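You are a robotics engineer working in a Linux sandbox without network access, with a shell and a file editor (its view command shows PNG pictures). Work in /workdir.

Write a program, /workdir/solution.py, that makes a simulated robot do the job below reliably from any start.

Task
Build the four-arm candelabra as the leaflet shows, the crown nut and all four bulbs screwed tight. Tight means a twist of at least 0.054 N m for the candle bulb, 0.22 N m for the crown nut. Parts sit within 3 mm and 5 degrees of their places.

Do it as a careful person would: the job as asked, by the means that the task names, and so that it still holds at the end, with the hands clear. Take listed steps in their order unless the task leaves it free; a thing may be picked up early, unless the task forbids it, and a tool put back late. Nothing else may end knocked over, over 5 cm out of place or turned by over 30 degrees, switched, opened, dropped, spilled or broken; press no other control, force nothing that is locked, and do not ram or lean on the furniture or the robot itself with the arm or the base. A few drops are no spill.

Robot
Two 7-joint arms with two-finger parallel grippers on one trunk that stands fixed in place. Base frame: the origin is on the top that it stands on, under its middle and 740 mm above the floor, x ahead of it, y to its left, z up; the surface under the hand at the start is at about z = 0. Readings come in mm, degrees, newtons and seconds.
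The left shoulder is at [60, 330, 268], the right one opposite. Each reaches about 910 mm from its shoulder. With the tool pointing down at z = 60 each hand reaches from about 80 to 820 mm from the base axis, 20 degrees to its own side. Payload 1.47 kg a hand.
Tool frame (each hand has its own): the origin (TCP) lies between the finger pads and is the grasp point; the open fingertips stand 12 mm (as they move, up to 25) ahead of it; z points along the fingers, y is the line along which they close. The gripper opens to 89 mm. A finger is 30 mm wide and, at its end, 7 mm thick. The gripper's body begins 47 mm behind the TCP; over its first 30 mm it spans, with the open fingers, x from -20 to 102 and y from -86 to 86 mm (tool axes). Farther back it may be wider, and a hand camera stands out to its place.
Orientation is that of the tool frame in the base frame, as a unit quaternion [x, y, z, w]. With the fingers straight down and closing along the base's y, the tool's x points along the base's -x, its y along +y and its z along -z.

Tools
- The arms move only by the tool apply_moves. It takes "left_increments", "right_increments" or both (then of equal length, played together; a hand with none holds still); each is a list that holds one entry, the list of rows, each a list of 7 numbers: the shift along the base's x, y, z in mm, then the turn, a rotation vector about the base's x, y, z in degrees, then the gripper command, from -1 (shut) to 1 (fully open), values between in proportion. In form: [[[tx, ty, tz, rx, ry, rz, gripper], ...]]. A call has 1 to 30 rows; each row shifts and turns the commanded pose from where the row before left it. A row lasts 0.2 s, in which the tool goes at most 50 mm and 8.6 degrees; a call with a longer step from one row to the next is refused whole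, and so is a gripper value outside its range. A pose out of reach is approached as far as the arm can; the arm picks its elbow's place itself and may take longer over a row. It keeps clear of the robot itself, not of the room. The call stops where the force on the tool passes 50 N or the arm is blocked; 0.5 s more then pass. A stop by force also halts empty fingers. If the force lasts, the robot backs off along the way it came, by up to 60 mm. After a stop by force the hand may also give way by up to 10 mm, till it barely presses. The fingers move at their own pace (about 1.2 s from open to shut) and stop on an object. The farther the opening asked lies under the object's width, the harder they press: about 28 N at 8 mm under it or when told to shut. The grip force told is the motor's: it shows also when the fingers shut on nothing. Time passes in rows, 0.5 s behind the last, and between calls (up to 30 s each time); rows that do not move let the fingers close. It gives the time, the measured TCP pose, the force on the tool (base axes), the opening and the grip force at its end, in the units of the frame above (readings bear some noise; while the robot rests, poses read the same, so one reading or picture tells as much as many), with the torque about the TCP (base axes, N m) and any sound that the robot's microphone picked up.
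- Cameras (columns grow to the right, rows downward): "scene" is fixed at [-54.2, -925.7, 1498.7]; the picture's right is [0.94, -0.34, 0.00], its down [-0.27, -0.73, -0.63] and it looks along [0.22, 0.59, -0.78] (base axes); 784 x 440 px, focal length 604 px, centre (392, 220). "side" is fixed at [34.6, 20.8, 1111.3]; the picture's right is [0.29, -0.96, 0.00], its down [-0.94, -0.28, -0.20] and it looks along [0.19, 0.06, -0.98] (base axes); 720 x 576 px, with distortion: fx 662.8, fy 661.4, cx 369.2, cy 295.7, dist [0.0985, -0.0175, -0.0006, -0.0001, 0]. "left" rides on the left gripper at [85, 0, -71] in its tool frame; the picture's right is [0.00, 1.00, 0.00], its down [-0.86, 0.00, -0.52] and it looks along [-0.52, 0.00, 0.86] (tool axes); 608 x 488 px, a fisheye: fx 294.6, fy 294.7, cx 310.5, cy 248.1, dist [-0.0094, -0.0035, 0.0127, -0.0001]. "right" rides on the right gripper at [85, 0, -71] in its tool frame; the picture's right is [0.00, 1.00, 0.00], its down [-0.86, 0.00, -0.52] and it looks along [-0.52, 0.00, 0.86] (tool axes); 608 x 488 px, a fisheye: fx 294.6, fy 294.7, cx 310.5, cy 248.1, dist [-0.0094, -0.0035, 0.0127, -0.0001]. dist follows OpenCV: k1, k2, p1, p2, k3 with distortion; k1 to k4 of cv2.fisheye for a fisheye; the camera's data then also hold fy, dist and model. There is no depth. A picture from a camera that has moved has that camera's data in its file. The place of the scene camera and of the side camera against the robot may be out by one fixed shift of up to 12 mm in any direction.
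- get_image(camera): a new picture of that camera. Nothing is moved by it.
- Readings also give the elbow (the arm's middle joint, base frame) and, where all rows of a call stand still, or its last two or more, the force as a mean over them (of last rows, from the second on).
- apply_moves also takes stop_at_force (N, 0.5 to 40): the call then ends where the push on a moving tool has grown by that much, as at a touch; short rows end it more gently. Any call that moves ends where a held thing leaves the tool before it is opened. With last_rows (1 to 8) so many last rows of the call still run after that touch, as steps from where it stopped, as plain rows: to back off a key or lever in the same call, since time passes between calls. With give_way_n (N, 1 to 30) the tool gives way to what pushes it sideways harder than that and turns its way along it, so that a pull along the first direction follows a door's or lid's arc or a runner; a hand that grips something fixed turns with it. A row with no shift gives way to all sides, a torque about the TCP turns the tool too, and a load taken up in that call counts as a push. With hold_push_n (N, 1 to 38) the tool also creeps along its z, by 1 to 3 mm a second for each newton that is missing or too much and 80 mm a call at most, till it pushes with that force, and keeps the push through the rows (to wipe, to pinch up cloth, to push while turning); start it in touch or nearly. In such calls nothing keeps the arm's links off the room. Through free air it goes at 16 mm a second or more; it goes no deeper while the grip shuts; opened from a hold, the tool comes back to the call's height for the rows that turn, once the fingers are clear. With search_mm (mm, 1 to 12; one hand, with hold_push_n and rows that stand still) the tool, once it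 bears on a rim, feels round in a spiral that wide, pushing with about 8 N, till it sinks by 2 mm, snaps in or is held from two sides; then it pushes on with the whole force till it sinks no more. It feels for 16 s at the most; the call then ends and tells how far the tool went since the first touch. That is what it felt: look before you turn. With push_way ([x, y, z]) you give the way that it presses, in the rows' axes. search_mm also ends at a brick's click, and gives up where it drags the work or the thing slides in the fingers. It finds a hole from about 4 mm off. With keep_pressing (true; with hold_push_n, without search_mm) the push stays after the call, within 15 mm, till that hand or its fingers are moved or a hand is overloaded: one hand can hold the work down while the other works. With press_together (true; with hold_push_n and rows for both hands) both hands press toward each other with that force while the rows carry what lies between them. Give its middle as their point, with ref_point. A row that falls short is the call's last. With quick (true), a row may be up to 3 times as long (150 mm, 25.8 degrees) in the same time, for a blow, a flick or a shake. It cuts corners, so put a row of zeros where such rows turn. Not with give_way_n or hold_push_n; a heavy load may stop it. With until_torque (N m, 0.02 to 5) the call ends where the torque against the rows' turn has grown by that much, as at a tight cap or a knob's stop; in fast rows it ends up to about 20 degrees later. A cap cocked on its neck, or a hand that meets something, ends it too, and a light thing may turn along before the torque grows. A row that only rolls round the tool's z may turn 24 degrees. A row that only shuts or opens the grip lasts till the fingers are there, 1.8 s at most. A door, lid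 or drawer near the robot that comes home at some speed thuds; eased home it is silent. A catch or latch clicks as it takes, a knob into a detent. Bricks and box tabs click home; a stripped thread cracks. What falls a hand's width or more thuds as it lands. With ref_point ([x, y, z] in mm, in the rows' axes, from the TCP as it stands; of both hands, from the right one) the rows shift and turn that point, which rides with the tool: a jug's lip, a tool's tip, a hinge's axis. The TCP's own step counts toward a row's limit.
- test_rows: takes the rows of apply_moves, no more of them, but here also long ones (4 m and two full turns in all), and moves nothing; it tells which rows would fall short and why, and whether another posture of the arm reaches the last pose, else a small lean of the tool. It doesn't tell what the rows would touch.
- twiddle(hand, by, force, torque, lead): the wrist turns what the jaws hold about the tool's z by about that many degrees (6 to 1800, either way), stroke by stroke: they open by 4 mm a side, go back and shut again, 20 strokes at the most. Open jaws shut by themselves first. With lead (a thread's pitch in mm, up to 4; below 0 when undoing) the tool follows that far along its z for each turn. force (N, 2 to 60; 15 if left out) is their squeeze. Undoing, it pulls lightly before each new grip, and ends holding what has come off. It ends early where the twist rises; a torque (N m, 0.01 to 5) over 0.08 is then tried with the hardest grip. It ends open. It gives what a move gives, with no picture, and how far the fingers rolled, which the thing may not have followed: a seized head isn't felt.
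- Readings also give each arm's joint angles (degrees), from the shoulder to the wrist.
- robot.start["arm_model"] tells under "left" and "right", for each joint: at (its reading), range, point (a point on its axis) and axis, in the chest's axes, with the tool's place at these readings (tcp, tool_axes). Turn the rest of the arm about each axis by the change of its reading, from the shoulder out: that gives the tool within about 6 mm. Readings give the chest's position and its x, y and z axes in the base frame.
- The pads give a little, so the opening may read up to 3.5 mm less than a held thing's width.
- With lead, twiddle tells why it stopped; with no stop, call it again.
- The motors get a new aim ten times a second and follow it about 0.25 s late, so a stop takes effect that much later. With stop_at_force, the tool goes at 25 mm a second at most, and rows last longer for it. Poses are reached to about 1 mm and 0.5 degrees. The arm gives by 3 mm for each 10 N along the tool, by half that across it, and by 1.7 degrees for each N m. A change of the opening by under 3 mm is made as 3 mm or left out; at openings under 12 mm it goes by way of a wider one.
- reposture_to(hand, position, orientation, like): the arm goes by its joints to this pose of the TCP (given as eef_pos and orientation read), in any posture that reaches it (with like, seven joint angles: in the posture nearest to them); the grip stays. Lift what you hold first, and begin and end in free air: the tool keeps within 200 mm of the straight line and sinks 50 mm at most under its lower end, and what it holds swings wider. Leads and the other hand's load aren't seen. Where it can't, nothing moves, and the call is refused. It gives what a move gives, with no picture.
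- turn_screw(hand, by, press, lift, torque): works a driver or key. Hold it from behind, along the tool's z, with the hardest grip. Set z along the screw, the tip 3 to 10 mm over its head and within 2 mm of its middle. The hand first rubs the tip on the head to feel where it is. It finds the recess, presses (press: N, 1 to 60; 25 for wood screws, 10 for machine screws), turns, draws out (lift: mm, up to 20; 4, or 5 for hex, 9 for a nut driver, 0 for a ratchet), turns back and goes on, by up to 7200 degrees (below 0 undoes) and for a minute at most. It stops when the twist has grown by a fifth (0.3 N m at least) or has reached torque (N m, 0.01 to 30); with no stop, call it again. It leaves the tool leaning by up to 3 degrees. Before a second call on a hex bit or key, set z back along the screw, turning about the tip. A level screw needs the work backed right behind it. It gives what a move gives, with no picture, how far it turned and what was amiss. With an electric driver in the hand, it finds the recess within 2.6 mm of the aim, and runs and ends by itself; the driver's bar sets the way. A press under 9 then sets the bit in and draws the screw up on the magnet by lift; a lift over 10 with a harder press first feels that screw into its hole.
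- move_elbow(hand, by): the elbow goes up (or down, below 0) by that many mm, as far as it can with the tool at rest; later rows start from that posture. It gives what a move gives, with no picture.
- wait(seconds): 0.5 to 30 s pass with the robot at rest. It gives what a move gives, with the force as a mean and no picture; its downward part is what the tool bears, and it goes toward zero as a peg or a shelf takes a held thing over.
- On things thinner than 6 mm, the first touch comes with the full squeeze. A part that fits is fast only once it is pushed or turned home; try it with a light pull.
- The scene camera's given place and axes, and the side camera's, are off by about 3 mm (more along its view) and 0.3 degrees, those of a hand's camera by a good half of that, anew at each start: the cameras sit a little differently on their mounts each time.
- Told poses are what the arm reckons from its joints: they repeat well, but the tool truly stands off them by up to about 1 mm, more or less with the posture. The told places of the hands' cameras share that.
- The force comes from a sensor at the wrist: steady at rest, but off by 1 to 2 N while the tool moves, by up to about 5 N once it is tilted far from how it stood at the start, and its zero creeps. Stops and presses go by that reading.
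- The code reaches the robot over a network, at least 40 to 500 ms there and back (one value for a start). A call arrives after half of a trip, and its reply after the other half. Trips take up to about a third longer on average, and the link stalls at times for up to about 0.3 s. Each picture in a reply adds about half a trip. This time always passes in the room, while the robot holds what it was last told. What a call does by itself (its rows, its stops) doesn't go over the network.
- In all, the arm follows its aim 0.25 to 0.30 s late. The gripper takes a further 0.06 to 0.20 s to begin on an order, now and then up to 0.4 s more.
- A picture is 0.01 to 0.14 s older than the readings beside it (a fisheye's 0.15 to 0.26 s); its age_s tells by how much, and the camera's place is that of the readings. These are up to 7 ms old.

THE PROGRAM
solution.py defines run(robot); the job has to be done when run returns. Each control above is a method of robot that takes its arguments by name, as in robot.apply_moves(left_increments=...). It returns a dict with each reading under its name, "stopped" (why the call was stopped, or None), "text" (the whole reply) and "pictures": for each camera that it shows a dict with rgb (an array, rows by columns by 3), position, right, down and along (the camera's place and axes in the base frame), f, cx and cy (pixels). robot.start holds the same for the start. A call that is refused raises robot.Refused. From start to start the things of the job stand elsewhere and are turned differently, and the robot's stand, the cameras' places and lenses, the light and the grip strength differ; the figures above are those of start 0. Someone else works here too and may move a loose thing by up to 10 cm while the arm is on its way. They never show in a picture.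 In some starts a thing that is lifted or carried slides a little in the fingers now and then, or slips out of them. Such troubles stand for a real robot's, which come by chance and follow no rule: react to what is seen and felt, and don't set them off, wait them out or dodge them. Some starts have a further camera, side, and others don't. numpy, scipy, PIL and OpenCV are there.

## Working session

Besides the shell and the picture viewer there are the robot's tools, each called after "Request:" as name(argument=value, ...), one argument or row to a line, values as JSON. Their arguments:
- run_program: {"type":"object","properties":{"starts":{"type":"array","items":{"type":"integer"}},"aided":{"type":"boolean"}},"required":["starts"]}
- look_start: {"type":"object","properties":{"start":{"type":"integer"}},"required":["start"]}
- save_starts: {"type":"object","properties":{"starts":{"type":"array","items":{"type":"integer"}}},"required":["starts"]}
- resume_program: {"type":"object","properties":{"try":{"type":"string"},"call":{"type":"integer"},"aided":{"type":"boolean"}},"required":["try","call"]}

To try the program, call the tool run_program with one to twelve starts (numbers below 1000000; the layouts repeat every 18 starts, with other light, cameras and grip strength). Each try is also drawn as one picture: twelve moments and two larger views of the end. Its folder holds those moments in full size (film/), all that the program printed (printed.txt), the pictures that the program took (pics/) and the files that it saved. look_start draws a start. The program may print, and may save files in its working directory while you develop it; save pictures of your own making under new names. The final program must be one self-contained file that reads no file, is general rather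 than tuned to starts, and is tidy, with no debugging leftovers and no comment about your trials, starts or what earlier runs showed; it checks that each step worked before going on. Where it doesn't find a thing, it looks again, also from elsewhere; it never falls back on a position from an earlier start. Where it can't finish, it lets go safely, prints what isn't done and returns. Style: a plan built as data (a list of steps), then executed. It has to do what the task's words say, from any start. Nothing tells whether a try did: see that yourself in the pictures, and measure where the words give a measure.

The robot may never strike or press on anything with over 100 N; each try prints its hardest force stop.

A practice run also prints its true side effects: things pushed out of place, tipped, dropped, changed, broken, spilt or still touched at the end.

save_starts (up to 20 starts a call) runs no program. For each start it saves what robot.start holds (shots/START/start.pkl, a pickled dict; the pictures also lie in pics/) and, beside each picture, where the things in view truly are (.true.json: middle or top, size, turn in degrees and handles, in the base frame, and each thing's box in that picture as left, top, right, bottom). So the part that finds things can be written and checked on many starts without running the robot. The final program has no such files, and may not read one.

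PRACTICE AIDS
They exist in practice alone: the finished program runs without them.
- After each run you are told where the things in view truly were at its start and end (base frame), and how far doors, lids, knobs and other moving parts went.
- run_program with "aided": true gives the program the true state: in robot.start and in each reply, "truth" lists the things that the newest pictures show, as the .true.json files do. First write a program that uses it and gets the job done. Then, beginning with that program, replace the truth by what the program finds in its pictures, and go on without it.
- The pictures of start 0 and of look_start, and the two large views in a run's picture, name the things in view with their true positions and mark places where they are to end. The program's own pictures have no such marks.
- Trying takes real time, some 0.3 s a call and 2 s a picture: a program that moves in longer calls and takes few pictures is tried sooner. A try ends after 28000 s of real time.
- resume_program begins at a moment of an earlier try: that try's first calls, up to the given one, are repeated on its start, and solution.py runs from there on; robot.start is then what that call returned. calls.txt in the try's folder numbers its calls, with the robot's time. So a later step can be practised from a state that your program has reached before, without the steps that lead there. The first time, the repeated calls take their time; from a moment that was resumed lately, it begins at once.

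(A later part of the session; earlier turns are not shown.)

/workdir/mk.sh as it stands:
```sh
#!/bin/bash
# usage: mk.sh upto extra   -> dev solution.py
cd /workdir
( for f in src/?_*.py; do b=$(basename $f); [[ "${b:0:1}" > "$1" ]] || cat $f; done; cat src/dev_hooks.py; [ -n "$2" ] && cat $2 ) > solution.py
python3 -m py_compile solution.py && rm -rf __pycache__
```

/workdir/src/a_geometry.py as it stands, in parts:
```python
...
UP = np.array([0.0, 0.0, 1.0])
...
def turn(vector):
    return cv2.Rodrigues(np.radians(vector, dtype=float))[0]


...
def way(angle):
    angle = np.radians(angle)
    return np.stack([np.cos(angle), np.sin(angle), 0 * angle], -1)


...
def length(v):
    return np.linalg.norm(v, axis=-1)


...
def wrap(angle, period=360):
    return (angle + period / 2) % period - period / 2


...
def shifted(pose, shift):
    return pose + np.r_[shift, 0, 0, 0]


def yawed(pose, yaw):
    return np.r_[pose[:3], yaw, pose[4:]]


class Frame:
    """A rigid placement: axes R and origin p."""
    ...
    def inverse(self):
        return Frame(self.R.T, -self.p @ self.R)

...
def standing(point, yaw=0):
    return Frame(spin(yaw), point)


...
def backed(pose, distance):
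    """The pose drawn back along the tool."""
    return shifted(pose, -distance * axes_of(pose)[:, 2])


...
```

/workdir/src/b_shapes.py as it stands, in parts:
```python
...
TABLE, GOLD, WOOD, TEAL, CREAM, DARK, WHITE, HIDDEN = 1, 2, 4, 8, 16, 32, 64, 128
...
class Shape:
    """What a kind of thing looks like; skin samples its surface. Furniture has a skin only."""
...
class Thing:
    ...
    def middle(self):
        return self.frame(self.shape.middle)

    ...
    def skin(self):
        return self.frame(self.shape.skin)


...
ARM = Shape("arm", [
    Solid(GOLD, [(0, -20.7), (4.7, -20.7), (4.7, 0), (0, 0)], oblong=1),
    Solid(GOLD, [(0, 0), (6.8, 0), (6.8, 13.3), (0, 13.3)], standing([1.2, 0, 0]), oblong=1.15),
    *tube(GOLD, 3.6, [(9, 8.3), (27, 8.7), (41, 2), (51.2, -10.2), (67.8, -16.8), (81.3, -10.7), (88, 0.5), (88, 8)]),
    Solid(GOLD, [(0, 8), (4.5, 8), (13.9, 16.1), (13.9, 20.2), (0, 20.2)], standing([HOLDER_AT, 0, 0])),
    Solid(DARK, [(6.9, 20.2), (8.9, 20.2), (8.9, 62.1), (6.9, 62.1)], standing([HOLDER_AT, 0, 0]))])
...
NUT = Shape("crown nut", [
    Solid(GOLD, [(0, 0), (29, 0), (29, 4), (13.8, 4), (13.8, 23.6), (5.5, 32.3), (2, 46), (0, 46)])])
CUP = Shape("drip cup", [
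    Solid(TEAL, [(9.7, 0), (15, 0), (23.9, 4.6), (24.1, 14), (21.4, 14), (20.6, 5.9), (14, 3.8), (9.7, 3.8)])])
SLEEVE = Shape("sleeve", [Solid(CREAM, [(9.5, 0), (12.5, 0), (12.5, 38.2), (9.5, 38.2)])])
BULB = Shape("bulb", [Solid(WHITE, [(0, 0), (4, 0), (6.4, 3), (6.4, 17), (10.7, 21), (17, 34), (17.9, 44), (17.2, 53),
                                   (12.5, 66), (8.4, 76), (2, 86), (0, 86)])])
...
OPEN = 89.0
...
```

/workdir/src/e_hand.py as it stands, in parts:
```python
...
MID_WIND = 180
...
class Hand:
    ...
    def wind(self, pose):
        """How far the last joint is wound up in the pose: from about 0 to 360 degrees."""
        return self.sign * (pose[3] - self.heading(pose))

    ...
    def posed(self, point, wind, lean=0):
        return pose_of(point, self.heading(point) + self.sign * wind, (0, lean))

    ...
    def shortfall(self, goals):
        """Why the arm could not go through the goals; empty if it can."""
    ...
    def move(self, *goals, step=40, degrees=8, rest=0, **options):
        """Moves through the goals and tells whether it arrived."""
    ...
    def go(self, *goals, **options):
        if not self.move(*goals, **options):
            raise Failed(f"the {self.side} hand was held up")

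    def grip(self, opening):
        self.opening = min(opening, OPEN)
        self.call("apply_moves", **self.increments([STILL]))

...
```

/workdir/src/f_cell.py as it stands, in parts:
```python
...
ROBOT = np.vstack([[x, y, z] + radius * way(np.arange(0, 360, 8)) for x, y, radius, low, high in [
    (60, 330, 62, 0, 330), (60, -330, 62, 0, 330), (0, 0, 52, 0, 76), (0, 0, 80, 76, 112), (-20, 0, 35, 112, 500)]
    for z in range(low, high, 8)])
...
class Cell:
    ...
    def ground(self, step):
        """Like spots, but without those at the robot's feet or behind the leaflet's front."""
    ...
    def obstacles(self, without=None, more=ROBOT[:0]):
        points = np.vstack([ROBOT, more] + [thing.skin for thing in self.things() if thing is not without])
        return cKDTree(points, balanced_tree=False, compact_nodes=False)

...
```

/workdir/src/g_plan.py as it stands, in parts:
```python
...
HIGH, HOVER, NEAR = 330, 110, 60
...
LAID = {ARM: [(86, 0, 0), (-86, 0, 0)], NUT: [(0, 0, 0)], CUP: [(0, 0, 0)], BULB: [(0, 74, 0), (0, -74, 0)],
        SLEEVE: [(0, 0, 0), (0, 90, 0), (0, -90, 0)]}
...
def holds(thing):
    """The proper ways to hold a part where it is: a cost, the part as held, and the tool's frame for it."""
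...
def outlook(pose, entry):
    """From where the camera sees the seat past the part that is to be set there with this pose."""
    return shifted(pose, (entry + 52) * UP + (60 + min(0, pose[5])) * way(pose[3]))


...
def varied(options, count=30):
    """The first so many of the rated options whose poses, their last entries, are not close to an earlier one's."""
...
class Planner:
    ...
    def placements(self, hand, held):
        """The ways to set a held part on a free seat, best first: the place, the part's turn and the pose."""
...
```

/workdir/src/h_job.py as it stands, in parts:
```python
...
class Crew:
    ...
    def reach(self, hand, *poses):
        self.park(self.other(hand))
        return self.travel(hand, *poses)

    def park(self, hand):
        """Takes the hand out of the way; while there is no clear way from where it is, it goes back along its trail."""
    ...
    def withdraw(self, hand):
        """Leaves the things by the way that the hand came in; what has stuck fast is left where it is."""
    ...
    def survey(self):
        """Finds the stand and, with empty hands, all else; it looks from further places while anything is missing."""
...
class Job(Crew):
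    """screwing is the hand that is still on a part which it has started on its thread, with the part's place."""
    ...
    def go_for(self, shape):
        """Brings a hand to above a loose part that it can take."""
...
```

Request:
run_program(
  starts=[18002,18004,21601,21603,21604,21606,21607,21609,21613,21614,21616,21602],
)

```text
start 18002: the program ran to its end; ended at 2037 s after 876 calls; force stops 0; side effects: none; picture: runs/042_start18002/film.png
truly, at the start (base frame, mm): candelabra stand middle [313.0, 23.0, 55.0], turned -74.0 degrees; candelabra arm middle [405.0, 363.0, 54.0], turned -178.0 degrees; enamel drip cup middle [164.0, 290.0, 7.0], turned -73.0 degrees; candle sleeve middle [360.0, -142.0, 19.0], turned -84.0 degrees; candelabra arm middle [408.0, 303.0, 54.0], turned -178.0 degrees; enamel drip cup middle [127.0, 205.0, 7.0], turned -118.0 degrees; candle sleeve middle [322.0, -260.0, 19.0], turned -73.0 degrees; candelabra arm middle [410.0, 244.0, 54.0], turned -178.0 degrees; enamel drip cup middle [281.0, 253.0, 7.0], turned -81.0 degrees; candle sleeve middle [343.0, -189.0, 19.0], turned -97.0 degrees; candelabra arm middle [413.0, 184.0, 54.0], turned -178.0 degrees; enamel drip cup middle [234.0, 182.0, 7.0], turned -86.0 degrees; candle sleeve middle [304.0, -410.0, 19.0], turned -94.0 degrees; candle bulb middle [467.0, -127.0, 51.0], turned 86.0 degrees; candle bulb middle [463.0, -187.0, 51.0], turned 86.0 degrees; candle bulb middle [458.0, -247.0, 51.0], turned 86.0 degrees
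truly, at the end (base frame, mm): candelabra stand middle [313.0, 23.0, 55.0], turned -74.0 degrees; candelabra arm middle [332.0, -43.0, 104.0], turned -74.0 degrees; enamel drip cup middle [344.0, -82.0, 111.0], turned -22.0 degrees; candle sleeve middle [282.0, 127.0, 127.0], turned -157.0 degrees; candelabra arm middle [293.0, 89.0, 104.0], turned 106.0 degrees; enamel drip cup middle [208.0, -8.0, 111.0], turned 111.0 degrees; candle sleeve middle [343.0, -81.0, 127.0], turned -136.0 degrees; candelabra arm middle [379.0, 42.0, 104.0], turned 16.0 degrees; enamel drip cup middle [283.0, 127.0, 111.0], turned 147.0 degrees; candle sleeve middle [417.0, 53.0, 127.0], turned -50.0 degrees; candelabra arm middle [247.0, 4.0, 104.0], turned -164.0 degrees; enamel drip cup middle [417.0, 54.0, 111.0], turned -74.0 degrees; candle sleeve middle [208.0, -8.0, 127.0], turned 44.0 degrees; candle bulb middle [418.0, 53.0, 173.0], turned 162.0 degrees; candle bulb middle [282.0, 128.0, 172.0], turned 13.0 degrees; candle bulb middle [343.0, -82.0, 172.0], turned 10.0 degrees
The candelabra is built.

start 18004: the program ran to its end; ended at 2247 s after 1288 calls; force stops 0; side effects: none; picture: runs/042_start18004/film.png
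truly, at the start (base frame, mm): candelabra stand middle [259.0, 12.0, 55.0], turned -21.0 degrees; candelabra arm middle [355.0, 397.0, 54.0], turned 172.0 degrees; enamel drip cup middle [114.0, 485.0, 7.0], turned -118.0 degrees; candle sleeve middle [220.0, -131.0, 19.0], turned -121.0 degrees; candelabra arm middle [347.0, 337.0, 54.0], turned 172.0 degrees; enamel drip cup middle [161.0, 361.0, 7.0], turned -85.0 degrees; candle sleeve middle [269.0, -150.0, 19.0], turned -90.0 degrees; candelabra arm middle [339.0, 278.0, 54.0], turned 172.0 degrees; enamel drip cup middle [129.0, 221.0, 7.0], turned -92.0 degrees; candle sleeve middle [151.0, -230.0, 19.0], turned -58.0 degrees; candelabra arm middle [330.0, 218.0, 54.0], turned 172.0 degrees; enamel drip cup middle [210.0, 199.0, 7.0], turned -83.0 degrees; candle sleeve middle [320.0, -300.0, 19.0], turned -115.0 degrees; candle bulb middle [410.0, -124.0, 51.0], turned 94.0 degrees; candle bulb middle [414.0, -184.0, 51.0], turned 94.0 degrees; candle bulb middle [418.0, -244.0, 51.0], turned 94.0 degrees
truly, at the end (base frame, mm): candelabra stand middle [259.0, 11.0, 55.0], turned -20.0 degrees; candelabra arm middle [323.0, -13.0, 104.0], turned -20.0 degrees; enamel drip cup middle [297.0, 114.0, 111.0], turned 97.0 degrees; candle sleeve middle [220.0, -90.0, 127.0], turned -111.0 degrees; candelabra arm middle [235.0, -53.0, 104.0], turned -111.0 degrees; enamel drip cup middle [221.0, -90.0, 111.0], turned -136.0 degrees; candle sleeve middle [361.0, -26.0, 127.0], turned -5.0 degrees; candelabra arm middle [283.0, 75.0, 104.0], turned 70.0 degrees; enamel drip cup middle [157.0, 50.0, 111.0], turned -37.0 degrees; candle sleeve middle [297.0, 114.0, 127.0], turned -125.0 degrees; candelabra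 arm middle [195.0, 35.0, 104.0], turned 159.0 degrees; enamel drip cup middle [361.0, -26.0, 111.0], turned -43.0 degrees; candle sleeve middle [157.0, 49.0, 127.0], turned 150.0 degrees; candle bulb middle [220.0, -91.0, 173.0], turned 26.0 degrees; candle bulb middle [361.0, -27.0, 172.0], turned 14.0 degrees; candle bulb middle [297.0, 113.0, 172.0], turned -92.0 degrees
set in arm 2: the arm has moved between the fingers
set in arm 4: the arm slipped out of the fingers
set in arm 4: the arm had to be laid down for a better hold
The candelabra is built.

start 21601: the program ran to its end; ended at 1744 s after 923 calls; force stops 0; side effects: none; picture: runs/042_start21601/film.png
truly, at the start (base frame, mm): candelabra stand middle [334.0, -14.0, 55.0], turned -31.0 degrees; candelabra arm middle [417.0, 390.0, 54.0], turned 163.0 degrees; enamel drip cup middle [150.0, 274.0, 7.0], turned -103.0 degrees; candle sleeve middle [281.0, -159.0, 19.0], turned -70.0 degrees; candelabra arm middle [399.0, 333.0, 54.0], turned 163.0 degrees; enamel drip cup middle [248.0, 369.0, 7.0], turned -80.0 degrees; candle sleeve middle [200.0, -222.0, 19.0], turned -103.0 degrees; candelabra arm middle [382.0, 275.0, 54.0], turned 163.0 degrees; enamel drip cup middle [164.0, 140.0, 7.0], turned -113.0 degrees; candle sleeve middle [242.0, -283.0, 19.0], turned -82.0 degrees; candelabra arm middle [365.0, 218.0, 54.0], turned 163.0 degrees; enamel drip cup middle [239.0, 184.0, 7.0], turned -84.0 degrees; candle sleeve middle [344.0, -341.0, 19.0], turned -72.0 degrees; candle bulb middle [441.0, -206.0, 51.0], turned 80.0 degrees; candle bulb middle [431.0, -265.0, 51.0], turned 80.0 degrees; candle bulb middle [420.0, -325.0, 51.0], turned 80.0 degrees
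truly, at the end (base frame, mm): candelabra stand middle [334.0, -14.0, 55.0], turned -31.0 degrees; candelabra arm middle [392.0, -50.0, 104.0], turned -32.0 degrees; enamel drip cup middle [278.0, -108.0, 111.0], turned -89.0 degrees; candle sleeve middle [240.0, 43.0, 127.0], turned -41.0 degrees; candelabra arm middle [275.0, 21.0, 104.0], turned 149.0 degrees; enamel drip cup middle [241.0, 42.0, 111.0], turned 38.0 degrees; candle sleeve middle [391.0, 80.0, 127.0], turned 15.0 degrees; candelabra arm middle [370.0, 45.0, 104.0], turned 59.0 degrees; enamel drip cup middle [391.0, 80.0, 111.0], turned 111.0 degrees; candle sleeve middle [278.0, -107.0, 127.0], turned 156.0 degrees; candelabra arm middle [299.0, -73.0, 104.0], turned -121.0 degrees; enamel drip cup middle [427.0, -71.0, 111.0], turned 94.0 degrees; candle sleeve middle [426.0, -71.0, 127.0], turned -29.0 degrees; candle bulb middle [278.0, -108.0, 172.0], turned -27.0 degrees; candle bulb middle [391.0, 79.0, 172.0], turned 153.0 degrees; candle bulb middle [427.0, -71.0, 172.0], turned -12.0 degrees
set on the crown nut: the crown nut has moved between the fingers
The candelabra is built.

start 21603: the program ran to its end; ended at 1948 s after 877 calls; force stops 0; side effects: none; picture: runs/042_start21603/film.png
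truly, at the start (base frame, mm): candelabra stand middle [297.0, 37.0, 55.0], turned -38.0 degrees; candelabra arm middle [358.0, 375.0, 54.0], turned -179.0 degrees; enamel drip cup middle [112.0, 423.0, 7.0], turned -65.0 degrees; candle sleeve middle [261.0, -159.0, 19.0], turned -68.0 degrees; candelabra arm middle [359.0, 316.0, 54.0], turned -179.0 degrees; enamel drip cup middle [209.0, 393.0, 7.0], turned -119.0 degrees; candle sleeve middle [235.0, -245.0, 19.0], turned -112.0 degrees; candelabra arm middle [361.0, 256.0, 54.0], turned -179.0 degrees; enamel drip cup middle [98.0, 177.0, 7.0], turned -94.0 degrees; candle sleeve middle [171.0, -285.0, 19.0], turned -92.0 degrees; candelabra arm middle [362.0, 196.0, 54.0], turned -179.0 degrees; enamel drip cup middle [239.0, 196.0, 7.0], turned -71.0 degrees; candle sleeve middle [255.0, -362.0, 19.0], turned -72.0 degrees; candle bulb middle [415.0, -141.0, 51.0], turned 67.0 degrees; candle bulb middle [392.0, -196.0, 51.0], turned 67.0 degrees; candle bulb middle [369.0, -251.0, 51.0], turned 67.0 degrees
truly, at the end (base frame, mm): candelabra stand middle [297.0, 38.0, 55.0], turned -38.0 degrees; candelabra arm middle [351.0, -5.0, 104.0], turned -38.0 degrees; enamel drip cup middle [230.0, -49.0, 111.0], turned -58.0 degrees; candle sleeve middle [364.0, 124.0, 127.0], turned 45.0 degrees; candelabra arm middle [255.0, -17.0, 104.0], turned -128.0 degrees; enamel drip cup middle [210.0, 104.0, 111.0], turned -141.0 degrees; candle sleeve middle [230.0, -49.0, 127.0], turned -44.0 degrees; candelabra arm middle [339.0, 92.0, 104.0], turned 52.0 degrees; enamel drip cup middle [364.0, 124.0, 111.0], turned -87.0 degrees; candle sleeve middle [210.0, 104.0, 127.0], turned -69.0 degrees; candelabra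 arm middle [242.0, 79.0, 104.0], turned 143.0 degrees; enamel drip cup middle [383.0, -30.0, 111.0], turned 84.0 degrees; candle sleeve middle [383.0, -29.0, 127.0], turned 9.0 degrees; candle bulb middle [364.0, 124.0, 172.0], turned -16.0 degrees; candle bulb middle [383.0, -30.0, 173.0], turned -16.0 degrees; candle bulb middle [210.0, 104.0, 172.0], turned 163.0 degrees
The candelabra is built.

start 21604: the program ran to its end; ended at 1773 s after 872 calls; force stops 0; side effects: none; picture: runs/042_start21604/film.png
truly, at the start (base frame, mm): candelabra stand middle [259.0, 12.0, 55.0], turned -21.0 degrees; candelabra arm middle [355.0, 397.0, 54.0], turned 172.0 degrees; enamel drip cup middle [114.0, 485.0, 7.0], turned -118.0 degrees; candle sleeve middle [220.0, -131.0, 19.0], turned -121.0 degrees; candelabra arm middle [347.0, 337.0, 54.0], turned 172.0 degrees; enamel drip cup middle [161.0, 361.0, 7.0], turned -85.0 degrees; candle sleeve middle [269.0, -150.0, 19.0], turned -90.0 degrees; candelabra arm middle [339.0, 278.0, 54.0], turned 172.0 degrees; enamel drip cup middle [129.0, 221.0, 7.0], turned -92.0 degrees; candle sleeve middle [151.0, -230.0, 19.0], turned -58.0 degrees; candelabra arm middle [330.0, 218.0, 54.0], turned 172.0 degrees; enamel drip cup middle [210.0, 199.0, 7.0], turned -83.0 degrees; candle sleeve middle [320.0, -300.0, 19.0], turned -115.0 degrees; candle bulb middle [410.0, -124.0, 51.0], turned 94.0 degrees; candle bulb middle [414.0, -184.0, 51.0], turned 94.0 degrees; candle bulb middle [418.0, -244.0, 51.0], turned 94.0 degrees
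truly, at the end (base frame, mm): candelabra stand middle [259.0, 11.0, 55.0], turned -21.0 degrees; candelabra arm middle [324.0, -12.0, 104.0], turned -20.0 degrees; enamel drip cup middle [361.0, -26.0, 111.0], turned -23.0 degrees; candle sleeve middle [362.0, -26.0, 127.0], turned -21.0 degrees; candelabra arm middle [283.0, 76.0, 104.0], turned 69.0 degrees; enamel drip cup middle [221.0, -91.0, 111.0], turned -135.0 degrees; candle sleeve middle [221.0, -90.0, 127.0], turned -95.0 degrees; candelabra arm middle [235.0, -53.0, 104.0], turned -111.0 degrees; enamel drip cup middle [157.0, 50.0, 111.0], turned -20.0 degrees; candle sleeve middle [157.0, 50.0, 127.0], turned -64.0 degrees; candelabra arm middle [195.0, 36.0, 104.0], turned 159.0 degrees; enamel drip cup middle [297.0, 113.0, 111.0], turned 138.0 degrees; candle sleeve middle [297.0, 114.0, 127.0], turned 77.0 degrees; candle bulb middle [220.0, -91.0, 172.0], turned 28.0 degrees; candle bulb middle [362.0, -26.0, 172.0], turned -33.0 degrees; candle bulb middle [297.0, 114.0, 172.0], turned -122.0 degrees
The candelabra is built.

start 21606: the program ran to its end; ended at 1946 s after 865 calls; force stops 0; side effects: none; picture: runs/042_start21606/film.png
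truly, at the start (base frame, mm): candelabra stand middle [357.0, 87.0, 55.0], turned -67.0 degrees; candelabra arm middle [404.0, 420.0, 54.0], turned 169.0 degrees; enamel drip cup middle [146.0, 408.0, 7.0], turned -108.0 degrees; candle sleeve middle [376.0, -59.0, 19.0], turned -77.0 degrees; candelabra arm middle [393.0, 362.0, 54.0], turned 169.0 degrees; enamel drip cup middle [251.0, 457.0, 7.0], turned -111.0 degrees; candle sleeve middle [307.0, -84.0, 19.0], turned -119.0 degrees; candelabra arm middle [381.0, 303.0, 54.0], turned 169.0 degrees; enamel drip cup middle [242.0, 377.0, 7.0], turned -91.0 degrees; candle sleeve middle [394.0, -125.0, 19.0], turned -105.0 degrees; candelabra arm middle [370.0, 244.0, 54.0], turned 169.0 degrees; enamel drip cup middle [239.0, 233.0, 7.0], turned -110.0 degrees; candle sleeve middle [364.0, -278.0, 19.0], turned -102.0 degrees; candle bulb middle [459.0, -141.0, 51.0], turned 94.0 degrees; candle bulb middle [463.0, -200.0, 51.0], turned 94.0 degrees; candle bulb middle [467.0, -260.0, 51.0], turned 94.0 degrees
truly, at the end (base frame, mm): candelabra stand middle [357.0, 87.0, 55.0], turned -67.0 degrees; candelabra arm middle [330.0, 150.0, 104.0], turned 113.0 degrees; enamel drip cup middle [400.0, -13.0, 111.0], turned 20.0 degrees; candle sleeve middle [314.0, 187.0, 127.0], turned 36.0 degrees; candelabra arm middle [384.0, 24.0, 104.0], turned -67.0 degrees; enamel drip cup middle [315.0, 187.0, 111.0], turned -102.0 degrees; candle sleeve middle [400.0, -14.0, 127.0], turned 144.0 degrees; candelabra arm middle [294.0, 60.0, 104.0], turned -157.0 degrees; enamel drip cup middle [257.0, 44.0, 111.0], turned -98.0 degrees; candle sleeve middle [458.0, 130.0, 127.0], turned -111.0 degrees; candelabra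 arm middle [420.0, 114.0, 104.0], turned 23.0 degrees; enamel drip cup middle [458.0, 130.0, 111.0], turned -177.0 degrees; candle sleeve middle [257.0, 44.0, 127.0], turned 25.0 degrees; candle bulb middle [399.0, -14.0, 172.0], turned -34.0 degrees; candle bulb middle [257.0, 44.0, 172.0], turned -168.0 degrees; candle bulb middle [458.0, 130.0, 173.0], turned -19.0 degrees
The candelabra is built.

start 21607: the program ran to its end; ended at 1995 s after 857 calls; force stops 0; side effects: none; picture: runs/042_start21607/film.png
truly, at the start (base frame, mm): candelabra stand middle [325.0, 3.0, 55.0], turned -52.0 degrees; candelabra arm middle [394.0, 360.0, 54.0], turned 178.0 degrees; enamel drip cup middle [368.0, 451.0, 7.0], turned -122.0 degrees; candle sleeve middle [453.0, -134.0, 19.0], turned -101.0 degrees; candelabra arm middle [392.0, 300.0, 54.0], turned 178.0 degrees; enamel drip cup middle [254.0, 374.0, 7.0], turned -82.0 degrees; candle sleeve middle [324.0, -170.0, 19.0], turned -79.0 degrees; candelabra arm middle [390.0, 240.0, 54.0], turned 178.0 degrees; enamel drip cup middle [151.0, 195.0, 7.0], turned -107.0 degrees; candle sleeve middle [211.0, -283.0, 19.0], turned -75.0 degrees; candelabra arm middle [387.0, 180.0, 54.0], turned 178.0 degrees; enamel drip cup middle [162.0, 87.0, 7.0], turned -68.0 degrees; candle sleeve middle [346.0, -313.0, 19.0], turned -65.0 degrees; candle bulb middle [417.0, -207.0, 51.0], turned 103.0 degrees; candle bulb middle [431.0, -265.0, 51.0], turned 103.0 degrees; candle bulb middle [445.0, -324.0, 51.0], turned 103.0 degrees
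truly, at the end (base frame, mm): candelabra stand middle [325.0, 3.0, 55.0], turned -52.0 degrees; candelabra arm middle [367.0, -51.0, 104.0], turned -52.0 degrees; enamel drip cup middle [257.0, 88.0, 111.0], turned 37.0 degrees; candle sleeve middle [392.0, -83.0, 127.0], turned -167.0 degrees; candelabra arm middle [282.0, 57.0, 104.0], turned 128.0 degrees; enamel drip cup middle [239.0, -65.0, 111.0], turned -74.0 degrees; candle sleeve middle [410.0, 71.0, 127.0], turned 124.0 degrees; candelabra arm middle [379.0, 46.0, 104.0], turned 38.0 degrees; enamel drip cup middle [393.0, -83.0, 111.0], turned -144.0 degrees; candle sleeve middle [239.0, -64.0, 127.0], turned -142.0 degrees; candelabra arm middle [271.0, -40.0, 104.0], turned -142.0 degrees; enamel drip cup middle [411.0, 71.0, 111.0], turned 17.0 degrees; candle sleeve middle [257.0, 88.0, 127.0], turned -176.0 degrees; candle bulb middle [392.0, -83.0, 173.0], turned 22.0 degrees; candle bulb middle [239.0, -64.0, 173.0], turned 21.0 degrees; candle bulb middle [257.0, 88.0, 172.0], turned 52.0 degrees
The candelabra is built.

start 21609: the program ran to its end; ended at 1977 s after 885 calls; force stops 0; side effects: none; picture: runs/042_start21609/film.png
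truly, at the start (base frame, mm): candelabra stand middle [322.0, 23.0, 55.0], turned -49.0 degrees; candelabra arm middle [339.0, 391.0, 54.0], turned -173.0 degrees; enamel drip cup middle [76.0, 451.0, 7.0], turned -113.0 degrees; candle sleeve middle [268.0, -126.0, 19.0], turned -73.0 degrees; candelabra arm middle [346.0, 332.0, 54.0], turned -173.0 degrees; enamel drip cup middle [222.0, 419.0, 7.0], turned -74.0 degrees; candle sleeve middle [214.0, -168.0, 19.0], turned -96.0 degrees; candelabra arm middle [353.0, 272.0, 54.0], turned -173.0 degrees; enamel drip cup middle [96.0, 227.0, 7.0], turned -120.0 degrees; candle sleeve middle [253.0, -288.0, 19.0], turned -84.0 degrees; candelabra arm middle [360.0, 213.0, 54.0], turned -173.0 degrees; enamel drip cup middle [184.0, 210.0, 7.0], turned -99.0 degrees; candle sleeve middle [240.0, -366.0, 19.0], turned -95.0 degrees; candle bulb middle [354.0, -146.0, 51.0], turned 92.0 degrees; candle bulb middle [356.0, -206.0, 51.0], turned 92.0 degrees; candle bulb middle [359.0, -266.0, 51.0], turned 92.0 degrees
truly, at the end (base frame, mm): candelabra stand middle [322.0, 23.0, 55.0], turned -48.0 degrees; candelabra arm middle [368.0, -28.0, 104.0], turned -48.0 degrees; enamel drip cup middle [241.0, -50.0, 111.0], turned -147.0 degrees; candle sleeve middle [395.0, -58.0, 127.0], turned -77.0 degrees; candelabra arm middle [276.0, 74.0, 104.0], turned 132.0 degrees; enamel drip cup middle [249.0, 105.0, 111.0], turned -122.0 degrees; candle sleeve middle [241.0, -50.0, 127.0], turned -99.0 degrees; candelabra arm middle [271.0, -23.0, 104.0], turned -138.0 degrees; enamel drip cup middle [395.0, -58.0, 111.0], turned 176.0 degrees; candle sleeve middle [249.0, 105.0, 127.0], turned 78.0 degrees; candelabra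 arm middle [373.0, 69.0, 104.0], turned 42.0 degrees; enamel drip cup middle [403.0, 97.0, 111.0], turned 153.0 degrees; candle sleeve middle [403.0, 97.0, 127.0], turned 81.0 degrees; candle bulb middle [241.0, -50.0, 172.0], turned 179.0 degrees; candle bulb middle [395.0, -58.0, 173.0], turned 14.0 degrees; candle bulb middle [403.0, 96.0, 173.0], turned -140.0 degrees
The candelabra is built.

start 21613: the program ran to its end; ended at 1911 s after 1042 calls; force stops 0; side effects: none; picture: runs/042_start21613/film.png
truly, at the start (base frame, mm): candelabra stand middle [255.0, 23.0, 55.0], turned -34.0 degrees; candelabra arm middle [326.0, 395.0, 54.0], turned -179.0 degrees; enamel drip cup middle [199.0, 462.0, 7.0], turned -94.0 degrees; candle sleeve middle [179.0, -146.0, 19.0], turned -63.0 degrees; candelabra arm middle [327.0, 335.0, 54.0], turned -179.0 degrees; enamel drip cup middle [175.0, 384.0, 7.0], turned -121.0 degrees; candle sleeve middle [265.0, -173.0, 19.0], turned -80.0 degrees; candelabra arm middle [327.0, 275.0, 54.0], turned -179.0 degrees; enamel drip cup middle [113.0, 209.0, 7.0], turned -78.0 degrees; candle sleeve middle [291.0, -275.0, 19.0], turned -110.0 degrees; candelabra arm middle [328.0, 215.0, 54.0], turned -179.0 degrees; enamel drip cup middle [188.0, 193.0, 7.0], turned -82.0 degrees; candle sleeve middle [193.0, -340.0, 19.0], turned -86.0 degrees; candle bulb middle [387.0, -151.0, 51.0], turned 95.0 degrees; candle bulb middle [393.0, -211.0, 51.0], turned 95.0 degrees; candle bulb middle [398.0, -271.0, 51.0], turned 95.0 degrees
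truly, at the end (base frame, mm): candelabra stand middle [255.0, 24.0, 55.0], turned -34.0 degrees; candelabra arm middle [198.0, 63.0, 104.0], turned 146.0 degrees; enamel drip cup middle [316.0, 114.0, 111.0], turned -129.0 degrees; candle sleeve middle [345.0, -38.0, 127.0], turned 113.0 degrees; candelabra arm middle [311.0, -15.0, 104.0], turned -35.0 degrees; enamel drip cup middle [165.0, 85.0, 111.0], turned -171.0 degrees; candle sleeve middle [194.0, -66.0, 127.0], turned -145.0 degrees; candelabra arm middle [293.0, 81.0, 104.0], turned 56.0 degrees; enamel drip cup middle [194.0, -67.0, 111.0], turned -67.0 degrees; candle sleeve middle [316.0, 113.0, 127.0], turned 6.0 degrees; candelabra arm middle [216.0, -33.0, 104.0], turned -124.0 degrees; enamel drip cup middle [345.0, -38.0, 111.0], turned -73.0 degrees; candle sleeve middle [165.0, 85.0, 127.0], turned -61.0 degrees; candle bulb middle [316.0, 114.0, 173.0], turned 32.0 degrees; candle bulb middle [165.0, 85.0, 173.0], turned -60.0 degrees; candle bulb middle [345.0, -38.0, 172.0], turned -29.0 degrees
set on drip cup 1: the fingers did not close on the part
The candelabra is built.

start 21614: the program ran to its end; ended at 2182 s after 980 calls; force stops 0; side effects: none; picture: runs/042_start21614/film.png
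truly, at the start (base frame, mm): candelabra stand middle [379.0, 181.0, 55.0], turned -115.0 degrees; candelabra arm middle [712.0, 446.0, 54.0], turned 132.0 degrees; enamel drip cup middle [502.0, 594.0, 7.0], turned -170.0 degrees; candle sleeve middle [242.0, 96.0, 19.0], turned -169.0 degrees; candelabra arm middle [667.0, 406.0, 54.0], turned 132.0 degrees; enamel drip cup middle [440.0, 478.0, 7.0], turned -139.0 degrees; candle sleeve middle [187.0, 11.0, 19.0], turned -135.0 degrees; candelabra arm middle [623.0, 366.0, 54.0], turned 132.0 degrees; enamel drip cup middle [376.0, 439.0, 7.0], turned -150.0 degrees; candle sleeve middle [103.0, 53.0, 19.0], turned -127.0 degrees; candelabra arm middle [578.0, 326.0, 54.0], turned 132.0 degrees; enamel drip cup middle [428.0, 336.0, 7.0], turned -153.0 degrees; candle sleeve middle [78.0, -83.0, 19.0], turned -125.0 degrees; candle bulb middle [311.0, 8.0, 51.0], turned 61.0 degrees; candle bulb middle [282.0, -44.0, 51.0], turned 61.0 degrees; candle bulb middle [253.0, -97.0, 51.0], turned 61.0 degrees
truly, at the end (base frame, mm): candelabra stand middle [378.0, 182.0, 55.0], turned -116.0 degrees; candelabra arm middle [440.0, 152.0, 104.0], turned -26.0 degrees; enamel drip cup middle [330.0, 84.0, 111.0], turned 149.0 degrees; candle sleeve middle [425.0, 280.0, 127.0], turned -28.0 degrees; candelabra arm middle [316.0, 211.0, 104.0], turned 154.0 degrees; enamel drip cup middle [280.0, 229.0, 111.0], turned -134.0 degrees; candle sleeve middle [330.0, 84.0, 127.0], turned -41.0 degrees; candelabra arm middle [348.0, 120.0, 104.0], turned -116.0 degrees; enamel drip cup middle [425.0, 280.0, 111.0], turned -174.0 degrees; candle sleeve middle [476.0, 134.0, 127.0], turned 11.0 degrees; candelabra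 arm middle [408.0, 244.0, 104.0], turned 64.0 degrees; enamel drip cup middle [476.0, 134.0, 111.0], turned 2.0 degrees; candle sleeve middle [279.0, 229.0, 127.0], turned 59.0 degrees; candle bulb middle [330.0, 84.0, 172.0], turned -24.0 degrees; candle bulb middle [477.0, 134.0, 172.0], turned -101.0 degrees; candle bulb middle [425.0, 280.0, 173.0], turned 111.0 degrees
set in arm 4: the arm has moved between the fingers
set on sleeve 3: the sleeve is not where it was
The candelabra is built.

start 21616: the program ran to its end; ended at 1936 s after 872 calls; force stops 0; side effects: none; picture: runs/042_start21616/film.png
truly, at the start (base frame, mm): candelabra stand middle [290.0, 8.0, 55.0], turned -23.0 degrees; candelabra arm middle [323.0, 453.0, 54.0], turned -170.0 degrees; enamel drip cup middle [116.0, 450.0, 7.0], turned -70.0 degrees; candle sleeve middle [225.0, -174.0, 19.0], turned -85.0 degrees; candelabra arm middle [333.0, 394.0, 54.0], turned -170.0 degrees; enamel drip cup middle [200.0, 380.0, 7.0], turned -89.0 degrees; candle sleeve middle [274.0, -143.0, 19.0], turned -61.0 degrees; candelabra arm middle [343.0, 334.0, 54.0], turned -170.0 degrees; enamel drip cup middle [119.0, 179.0, 7.0], turned -70.0 degrees; candle sleeve middle [225.0, -279.0, 19.0], turned -72.0 degrees; candelabra arm middle [354.0, 275.0, 54.0], turned -170.0 degrees; enamel drip cup middle [197.0, 260.0, 7.0], turned -100.0 degrees; candle sleeve middle [223.0, -230.0, 19.0], turned -87.0 degrees; candle bulb middle [370.0, -185.0, 51.0], turned 85.0 degrees; candle bulb middle [364.0, -245.0, 51.0], turned 85.0 degrees; candle bulb middle [359.0, -305.0, 51.0], turned 85.0 degrees
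truly, at the end (base frame, mm): candelabra stand middle [290.0, 8.0, 55.0], turned -23.0 degrees; candelabra arm middle [263.0, -56.0, 104.0], turned -113.0 degrees; enamel drip cup middle [248.0, -93.0, 111.0], turned -164.0 degrees; candle sleeve middle [248.0, -93.0, 127.0], turned -49.0 degrees; candelabra arm middle [227.0, 34.0, 104.0], turned 157.0 degrees; enamel drip cup middle [190.0, 51.0, 111.0], turned -127.0 degrees; candle sleeve middle [390.0, -35.0, 127.0], turned 37.0 degrees; candelabra arm middle [317.0, 71.0, 104.0], turned 67.0 degrees; enamel drip cup middle [391.0, -35.0, 111.0], turned -124.0 degrees; candle sleeve middle [332.0, 109.0, 127.0], turned -140.0 degrees; candelabra arm middle [353.0, -19.0, 104.0], turned -23.0 degrees; enamel drip cup middle [333.0, 109.0, 111.0], turned 177.0 degrees; candle sleeve middle [190.0, 50.0, 127.0], turned 129.0 degrees; candle bulb middle [248.0, -93.0, 172.0], turned 18.0 degrees; candle bulb middle [332.0, 108.0, 173.0], turned -73.0 degrees; candle bulb middle [189.0, 50.0, 173.0], turned 46.0 degrees
The candelabra is built.

start 21602: the program ran to its end; ended at 2432 s after 1478 calls; force stops 0; side effects: none; picture: runs/042_start21602/film.png
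truly, at the start (base frame, mm): candelabra stand middle [313.0, 23.0, 55.0], turned -74.0 degrees; candelabra arm middle [405.0, 363.0, 54.0], turned -178.0 degrees; enamel drip cup middle [164.0, 290.0, 7.0], turned -73.0 degrees; candle sleeve middle [360.0, -142.0, 19.0], turned -84.0 degrees; candelabra arm middle [408.0, 303.0, 54.0], turned -178.0 degrees; enamel drip cup middle [127.0, 205.0, 7.0], turned -118.0 degrees; candle sleeve middle [322.0, -260.0, 19.0], turned -73.0 degrees; candelabra arm middle [410.0, 244.0, 54.0], turned -178.0 degrees; enamel drip cup middle [281.0, 253.0, 7.0], turned -81.0 degrees; candle sleeve middle [343.0, -189.0, 19.0], turned -97.0 degrees; candelabra arm middle [413.0, 184.0, 54.0], turned -178.0 degrees; enamel drip cup middle [234.0, 182.0, 7.0], turned -86.0 degrees; candle sleeve middle [304.0, -410.0, 19.0], turned -94.0 degrees; candle bulb middle [467.0, -127.0, 51.0], turned 86.0 degrees; candle bulb middle [463.0, -187.0, 51.0], turned 86.0 degrees; candle bulb middle [458.0, -247.0, 51.0], turned 86.0 degrees
truly, at the end (base frame, mm): candelabra stand middle [398.0, 6.0, 55.0], turned -73.0 degrees; candelabra arm middle [418.0, -60.0, 104.0], turned -73.0 degrees; enamel drip cup middle [293.0, -27.0, 111.0], turned 113.0 degrees; candle sleeve middle [430.0, -99.0, 127.0], turned 6.0 degrees; candelabra arm middle [378.0, 72.0, 104.0], turned 107.0 degrees; enamel drip cup middle [366.0, 110.0, 111.0], turned -69.0 degrees; candle sleeve middle [366.0, 111.0, 127.0], turned 6.0 degrees; candelabra arm middle [332.0, -14.0, 104.0], turned -163.0 degrees; enamel drip cup middle [430.0, -99.0, 111.0], turned 40.0 degrees; candle sleeve middle [294.0, -26.0, 127.0], turned 163.0 degrees; candelabra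 arm middle [463.0, 26.0, 104.0], turned 17.0 degrees; enamel drip cup middle [502.0, 39.0, 111.0], turned -175.0 degrees; candle sleeve middle [502.0, 39.0, 127.0], turned 59.0 degrees; candle bulb middle [430.0, -98.0, 172.0], turned -63.0 degrees; candle bulb middle [293.0, -26.0, 173.0], turned -167.0 degrees; candle bulb middle [502.0, 38.0, 172.0], turned 14.0 degrees
set in arm 4: the arm has moved between the fingers
set in arm 4: the arm slipped out of the fingers
set in arm 4: the arm had to be laid down for a better hold
The candelabra is built.
```

```bash
cd /workdir; grep -c RETRACE runs/042*/log.txt | grep -v ":0"; cat > dev/hook_fuzz.py <<'E'
def run(robot):
    job=Job(robot); job.survey(); c=job.cell; P=job.planner
    rng=np.random.default_rng(int(abs(robot.start['right_eef_pos'][0])*10)); real=c.stand
    stats=__import__('collections').Counter()
    def clear():
        for h in job.hands:
            try: job.withdraw(h)
            except Failed as e: print('  withdraw failed',e); stats['wd']+=1
            try: job.park(h)
            except Failed as e: print('  DEADLOCK',e,h.aim); stats['dead']+=1; return False
        return True
    # screwing places, in the air
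    right=job.hands[1]
    for k in range(16):
        spot=np.array([(226,150),(205,135),(147,16)][k]+(0,)) if k<3 else np.array([rng.uniform(110,330),rng.uniform(-190,200),0])
        yaw=104 if k==0 else rng.uniform(-80,80)+180*(k%2)+90
        c.stand=standing(spot-109*way(yaw),yaw); c.fitted={(BULB,p):0 for p in (1,2,3)}
        if length(c.stand.p)<170 or min(length(c.stand.p-[60,s*330,0]) for s in (1,-1))<200: continue
        thing=Thing(BULB,c.seat(BULB,0)); _,held,tool=next(holds(thing)); hand=job.hands[0] if k>2 and k%4==0 else right
        try:
            hand.grip(55)
            for place,y,pose in varied(P.placements(hand,held),4):
                if job.reach(hand,outlook(pose,16),shifted(pose,38*UP),pose): break
            else: print('seat',spot,'not reached'); stats['noseat']+=1; continue
            hand.go(shifted(pose,38*UP),step=20); hand.refuge=hand.aim; hand.go(shifted(pose,4*UP))
            y0=hand.aim[3]; stroke=hand.sign*(hand.wind(hand.aim)-MID_WIND)+150
            hand.move(hand.aim-[0,0,0,stroke,0,0],degrees=15); got=y0-hand.aim[3]
            seat=c.seat(BULB,0); middle=hand.posed(seat.p,MID_WIND)[3]; y=middle+wrap(seat.yaw-middle,180)
            fb=bool(hand.shortfall([yawed(hand.aim,y),yawed(hand.aim,y-20)]))
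            if fb: y=hand.refuge[3]
            hand.go(yawed(hand.aim,y),degrees=15); y1=hand.aim[3]; hand.move(hand.aim-[0,0,0,20,0,0]); got2=y1-hand.aim[3]
            p=yawed(hand.aim,hand.refuge[3]); hand.go(p,backed(p,20),step=7); hand.go(backed(hand.aim,40),step=20); hand.refuge=None
            if got<stroke-10 or fb or got2<17: print('seat',hand.side,spot.round(),'stroke',round(got),'of',round(stroke),'fallback',fb,round(got2))
            stats['seat']+=1
        except Failed as e: print('seat',spot.round(),'failed',e); stats['seatfail']+=1
        if not clear(): break
    c.stand=real; c.fitted={}
    spots,ok=c.ground(20); spots=spots[ok&(spots[...,0]>60)]
    x=c.table.inverse()(spots)[:,0]; edge=(x>c.far-260)|(cKDTree(ROBOT).query(spots)[0]<130)
    spots=spots[edge&(c.obstacles().query(spots+10*UP)[0]>32)&(np.minimum(*[length(spots-h.shoulder*[1,1,0]) for h in job.hands])<620)]
    for k in range(36):
        shape=[CUP,SLEEVE,BULB,ARM,CUP,NUT][k%6]; rest=LAID[shape][-1] if k%6!=4 else (180,0,0)
        spot=spots[rng.integers(len(spots))]
        t=Thing(shape,Frame(turn([0,0,rng.uniform(-179,179)])@turn(rest),[0,0,0])); t.frame.p+=spot-[*t.middle[:2],t.skin[:,2].min()]
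        keep_=c.loose; c.loose=[t]+[Thing(Shape('x',colour=WOOD,skin=o.shape.skin),o.frame) for o in keep_]
        room=job.make_room; job.make_room=lambda *a:None
        try:
            hand,_,held,pose,direct=job.go_for(shape); hand.go(backed(pose,NEAR),step=20); stats['reach']+=1
            hand.grip(OPEN)
        except Failed as e: stats['noreach']+=1; print('no reach',shape.name,spot,round(c.far-c.table.inverse()(spot)[0]))
        job.make_room=room; c.loose=keep_
        if not clear(): break
    print(dict(stats))
E
./mk.sh z dev/hook_fuzz.py; sed -n 45,83p src/b_shapes.py
```

```text
        return inside


def carried(edges, frame):
    return edges @ frame.R.T + np.outer([1, 0, 0, 0], frame.p)


def tube(colour, radius, path):
    ends = np.array([[x, 0, z] for x, z in path], float)
    pieces = [Solid(colour, [(0, 0), (radius, 0), (radius, length(b - a)), (0, length(b - a))],
                    Frame(turn(swing(unit(b - a))), a)) for a, b in zip(ends, ends[1:])]
    for piece in pieces:
        piece.edges = piece.edges[abs(piece.edges[:, 1] @ piece.frame.axis) > 0.5]
    return pieces


class Shape:
    """What a kind of thing looks like; skin samples its surface. Furniture has a skin only."""

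    def __init__(self, name, solids=(), skin=None, colour=None):
        self.name, self.solids = name, solids
        if solids:
            self.edges = np.concatenate([solid.edges for solid in solids])
            colours = np.concatenate([[solid.colour] * len(solid.edges) for solid in solids])
            self.edge_colours = np.array([colour | GLINT_OR_SHADE.get(colour, 0) for colour in colours])
            few = thinned(self.edges[:, 0], 3.5)
            self.skin, self.colours = self.edges[few, 0], colours[few]
        else:
            self.skin, self.colours = skin, np.full(len(skin), colour)
        self.colour = np.bincount(self.colours).argmax()
        self.middle = (self.skin.min(0) + self.skin.max(0)) / 2
        self.upended = Frame(DOWN, self.middle - DOWN @ self.middle)


class Thing:
    def __init__(self, shape, frame):
        self.shape, self.frame = shape, frame

    @property
```

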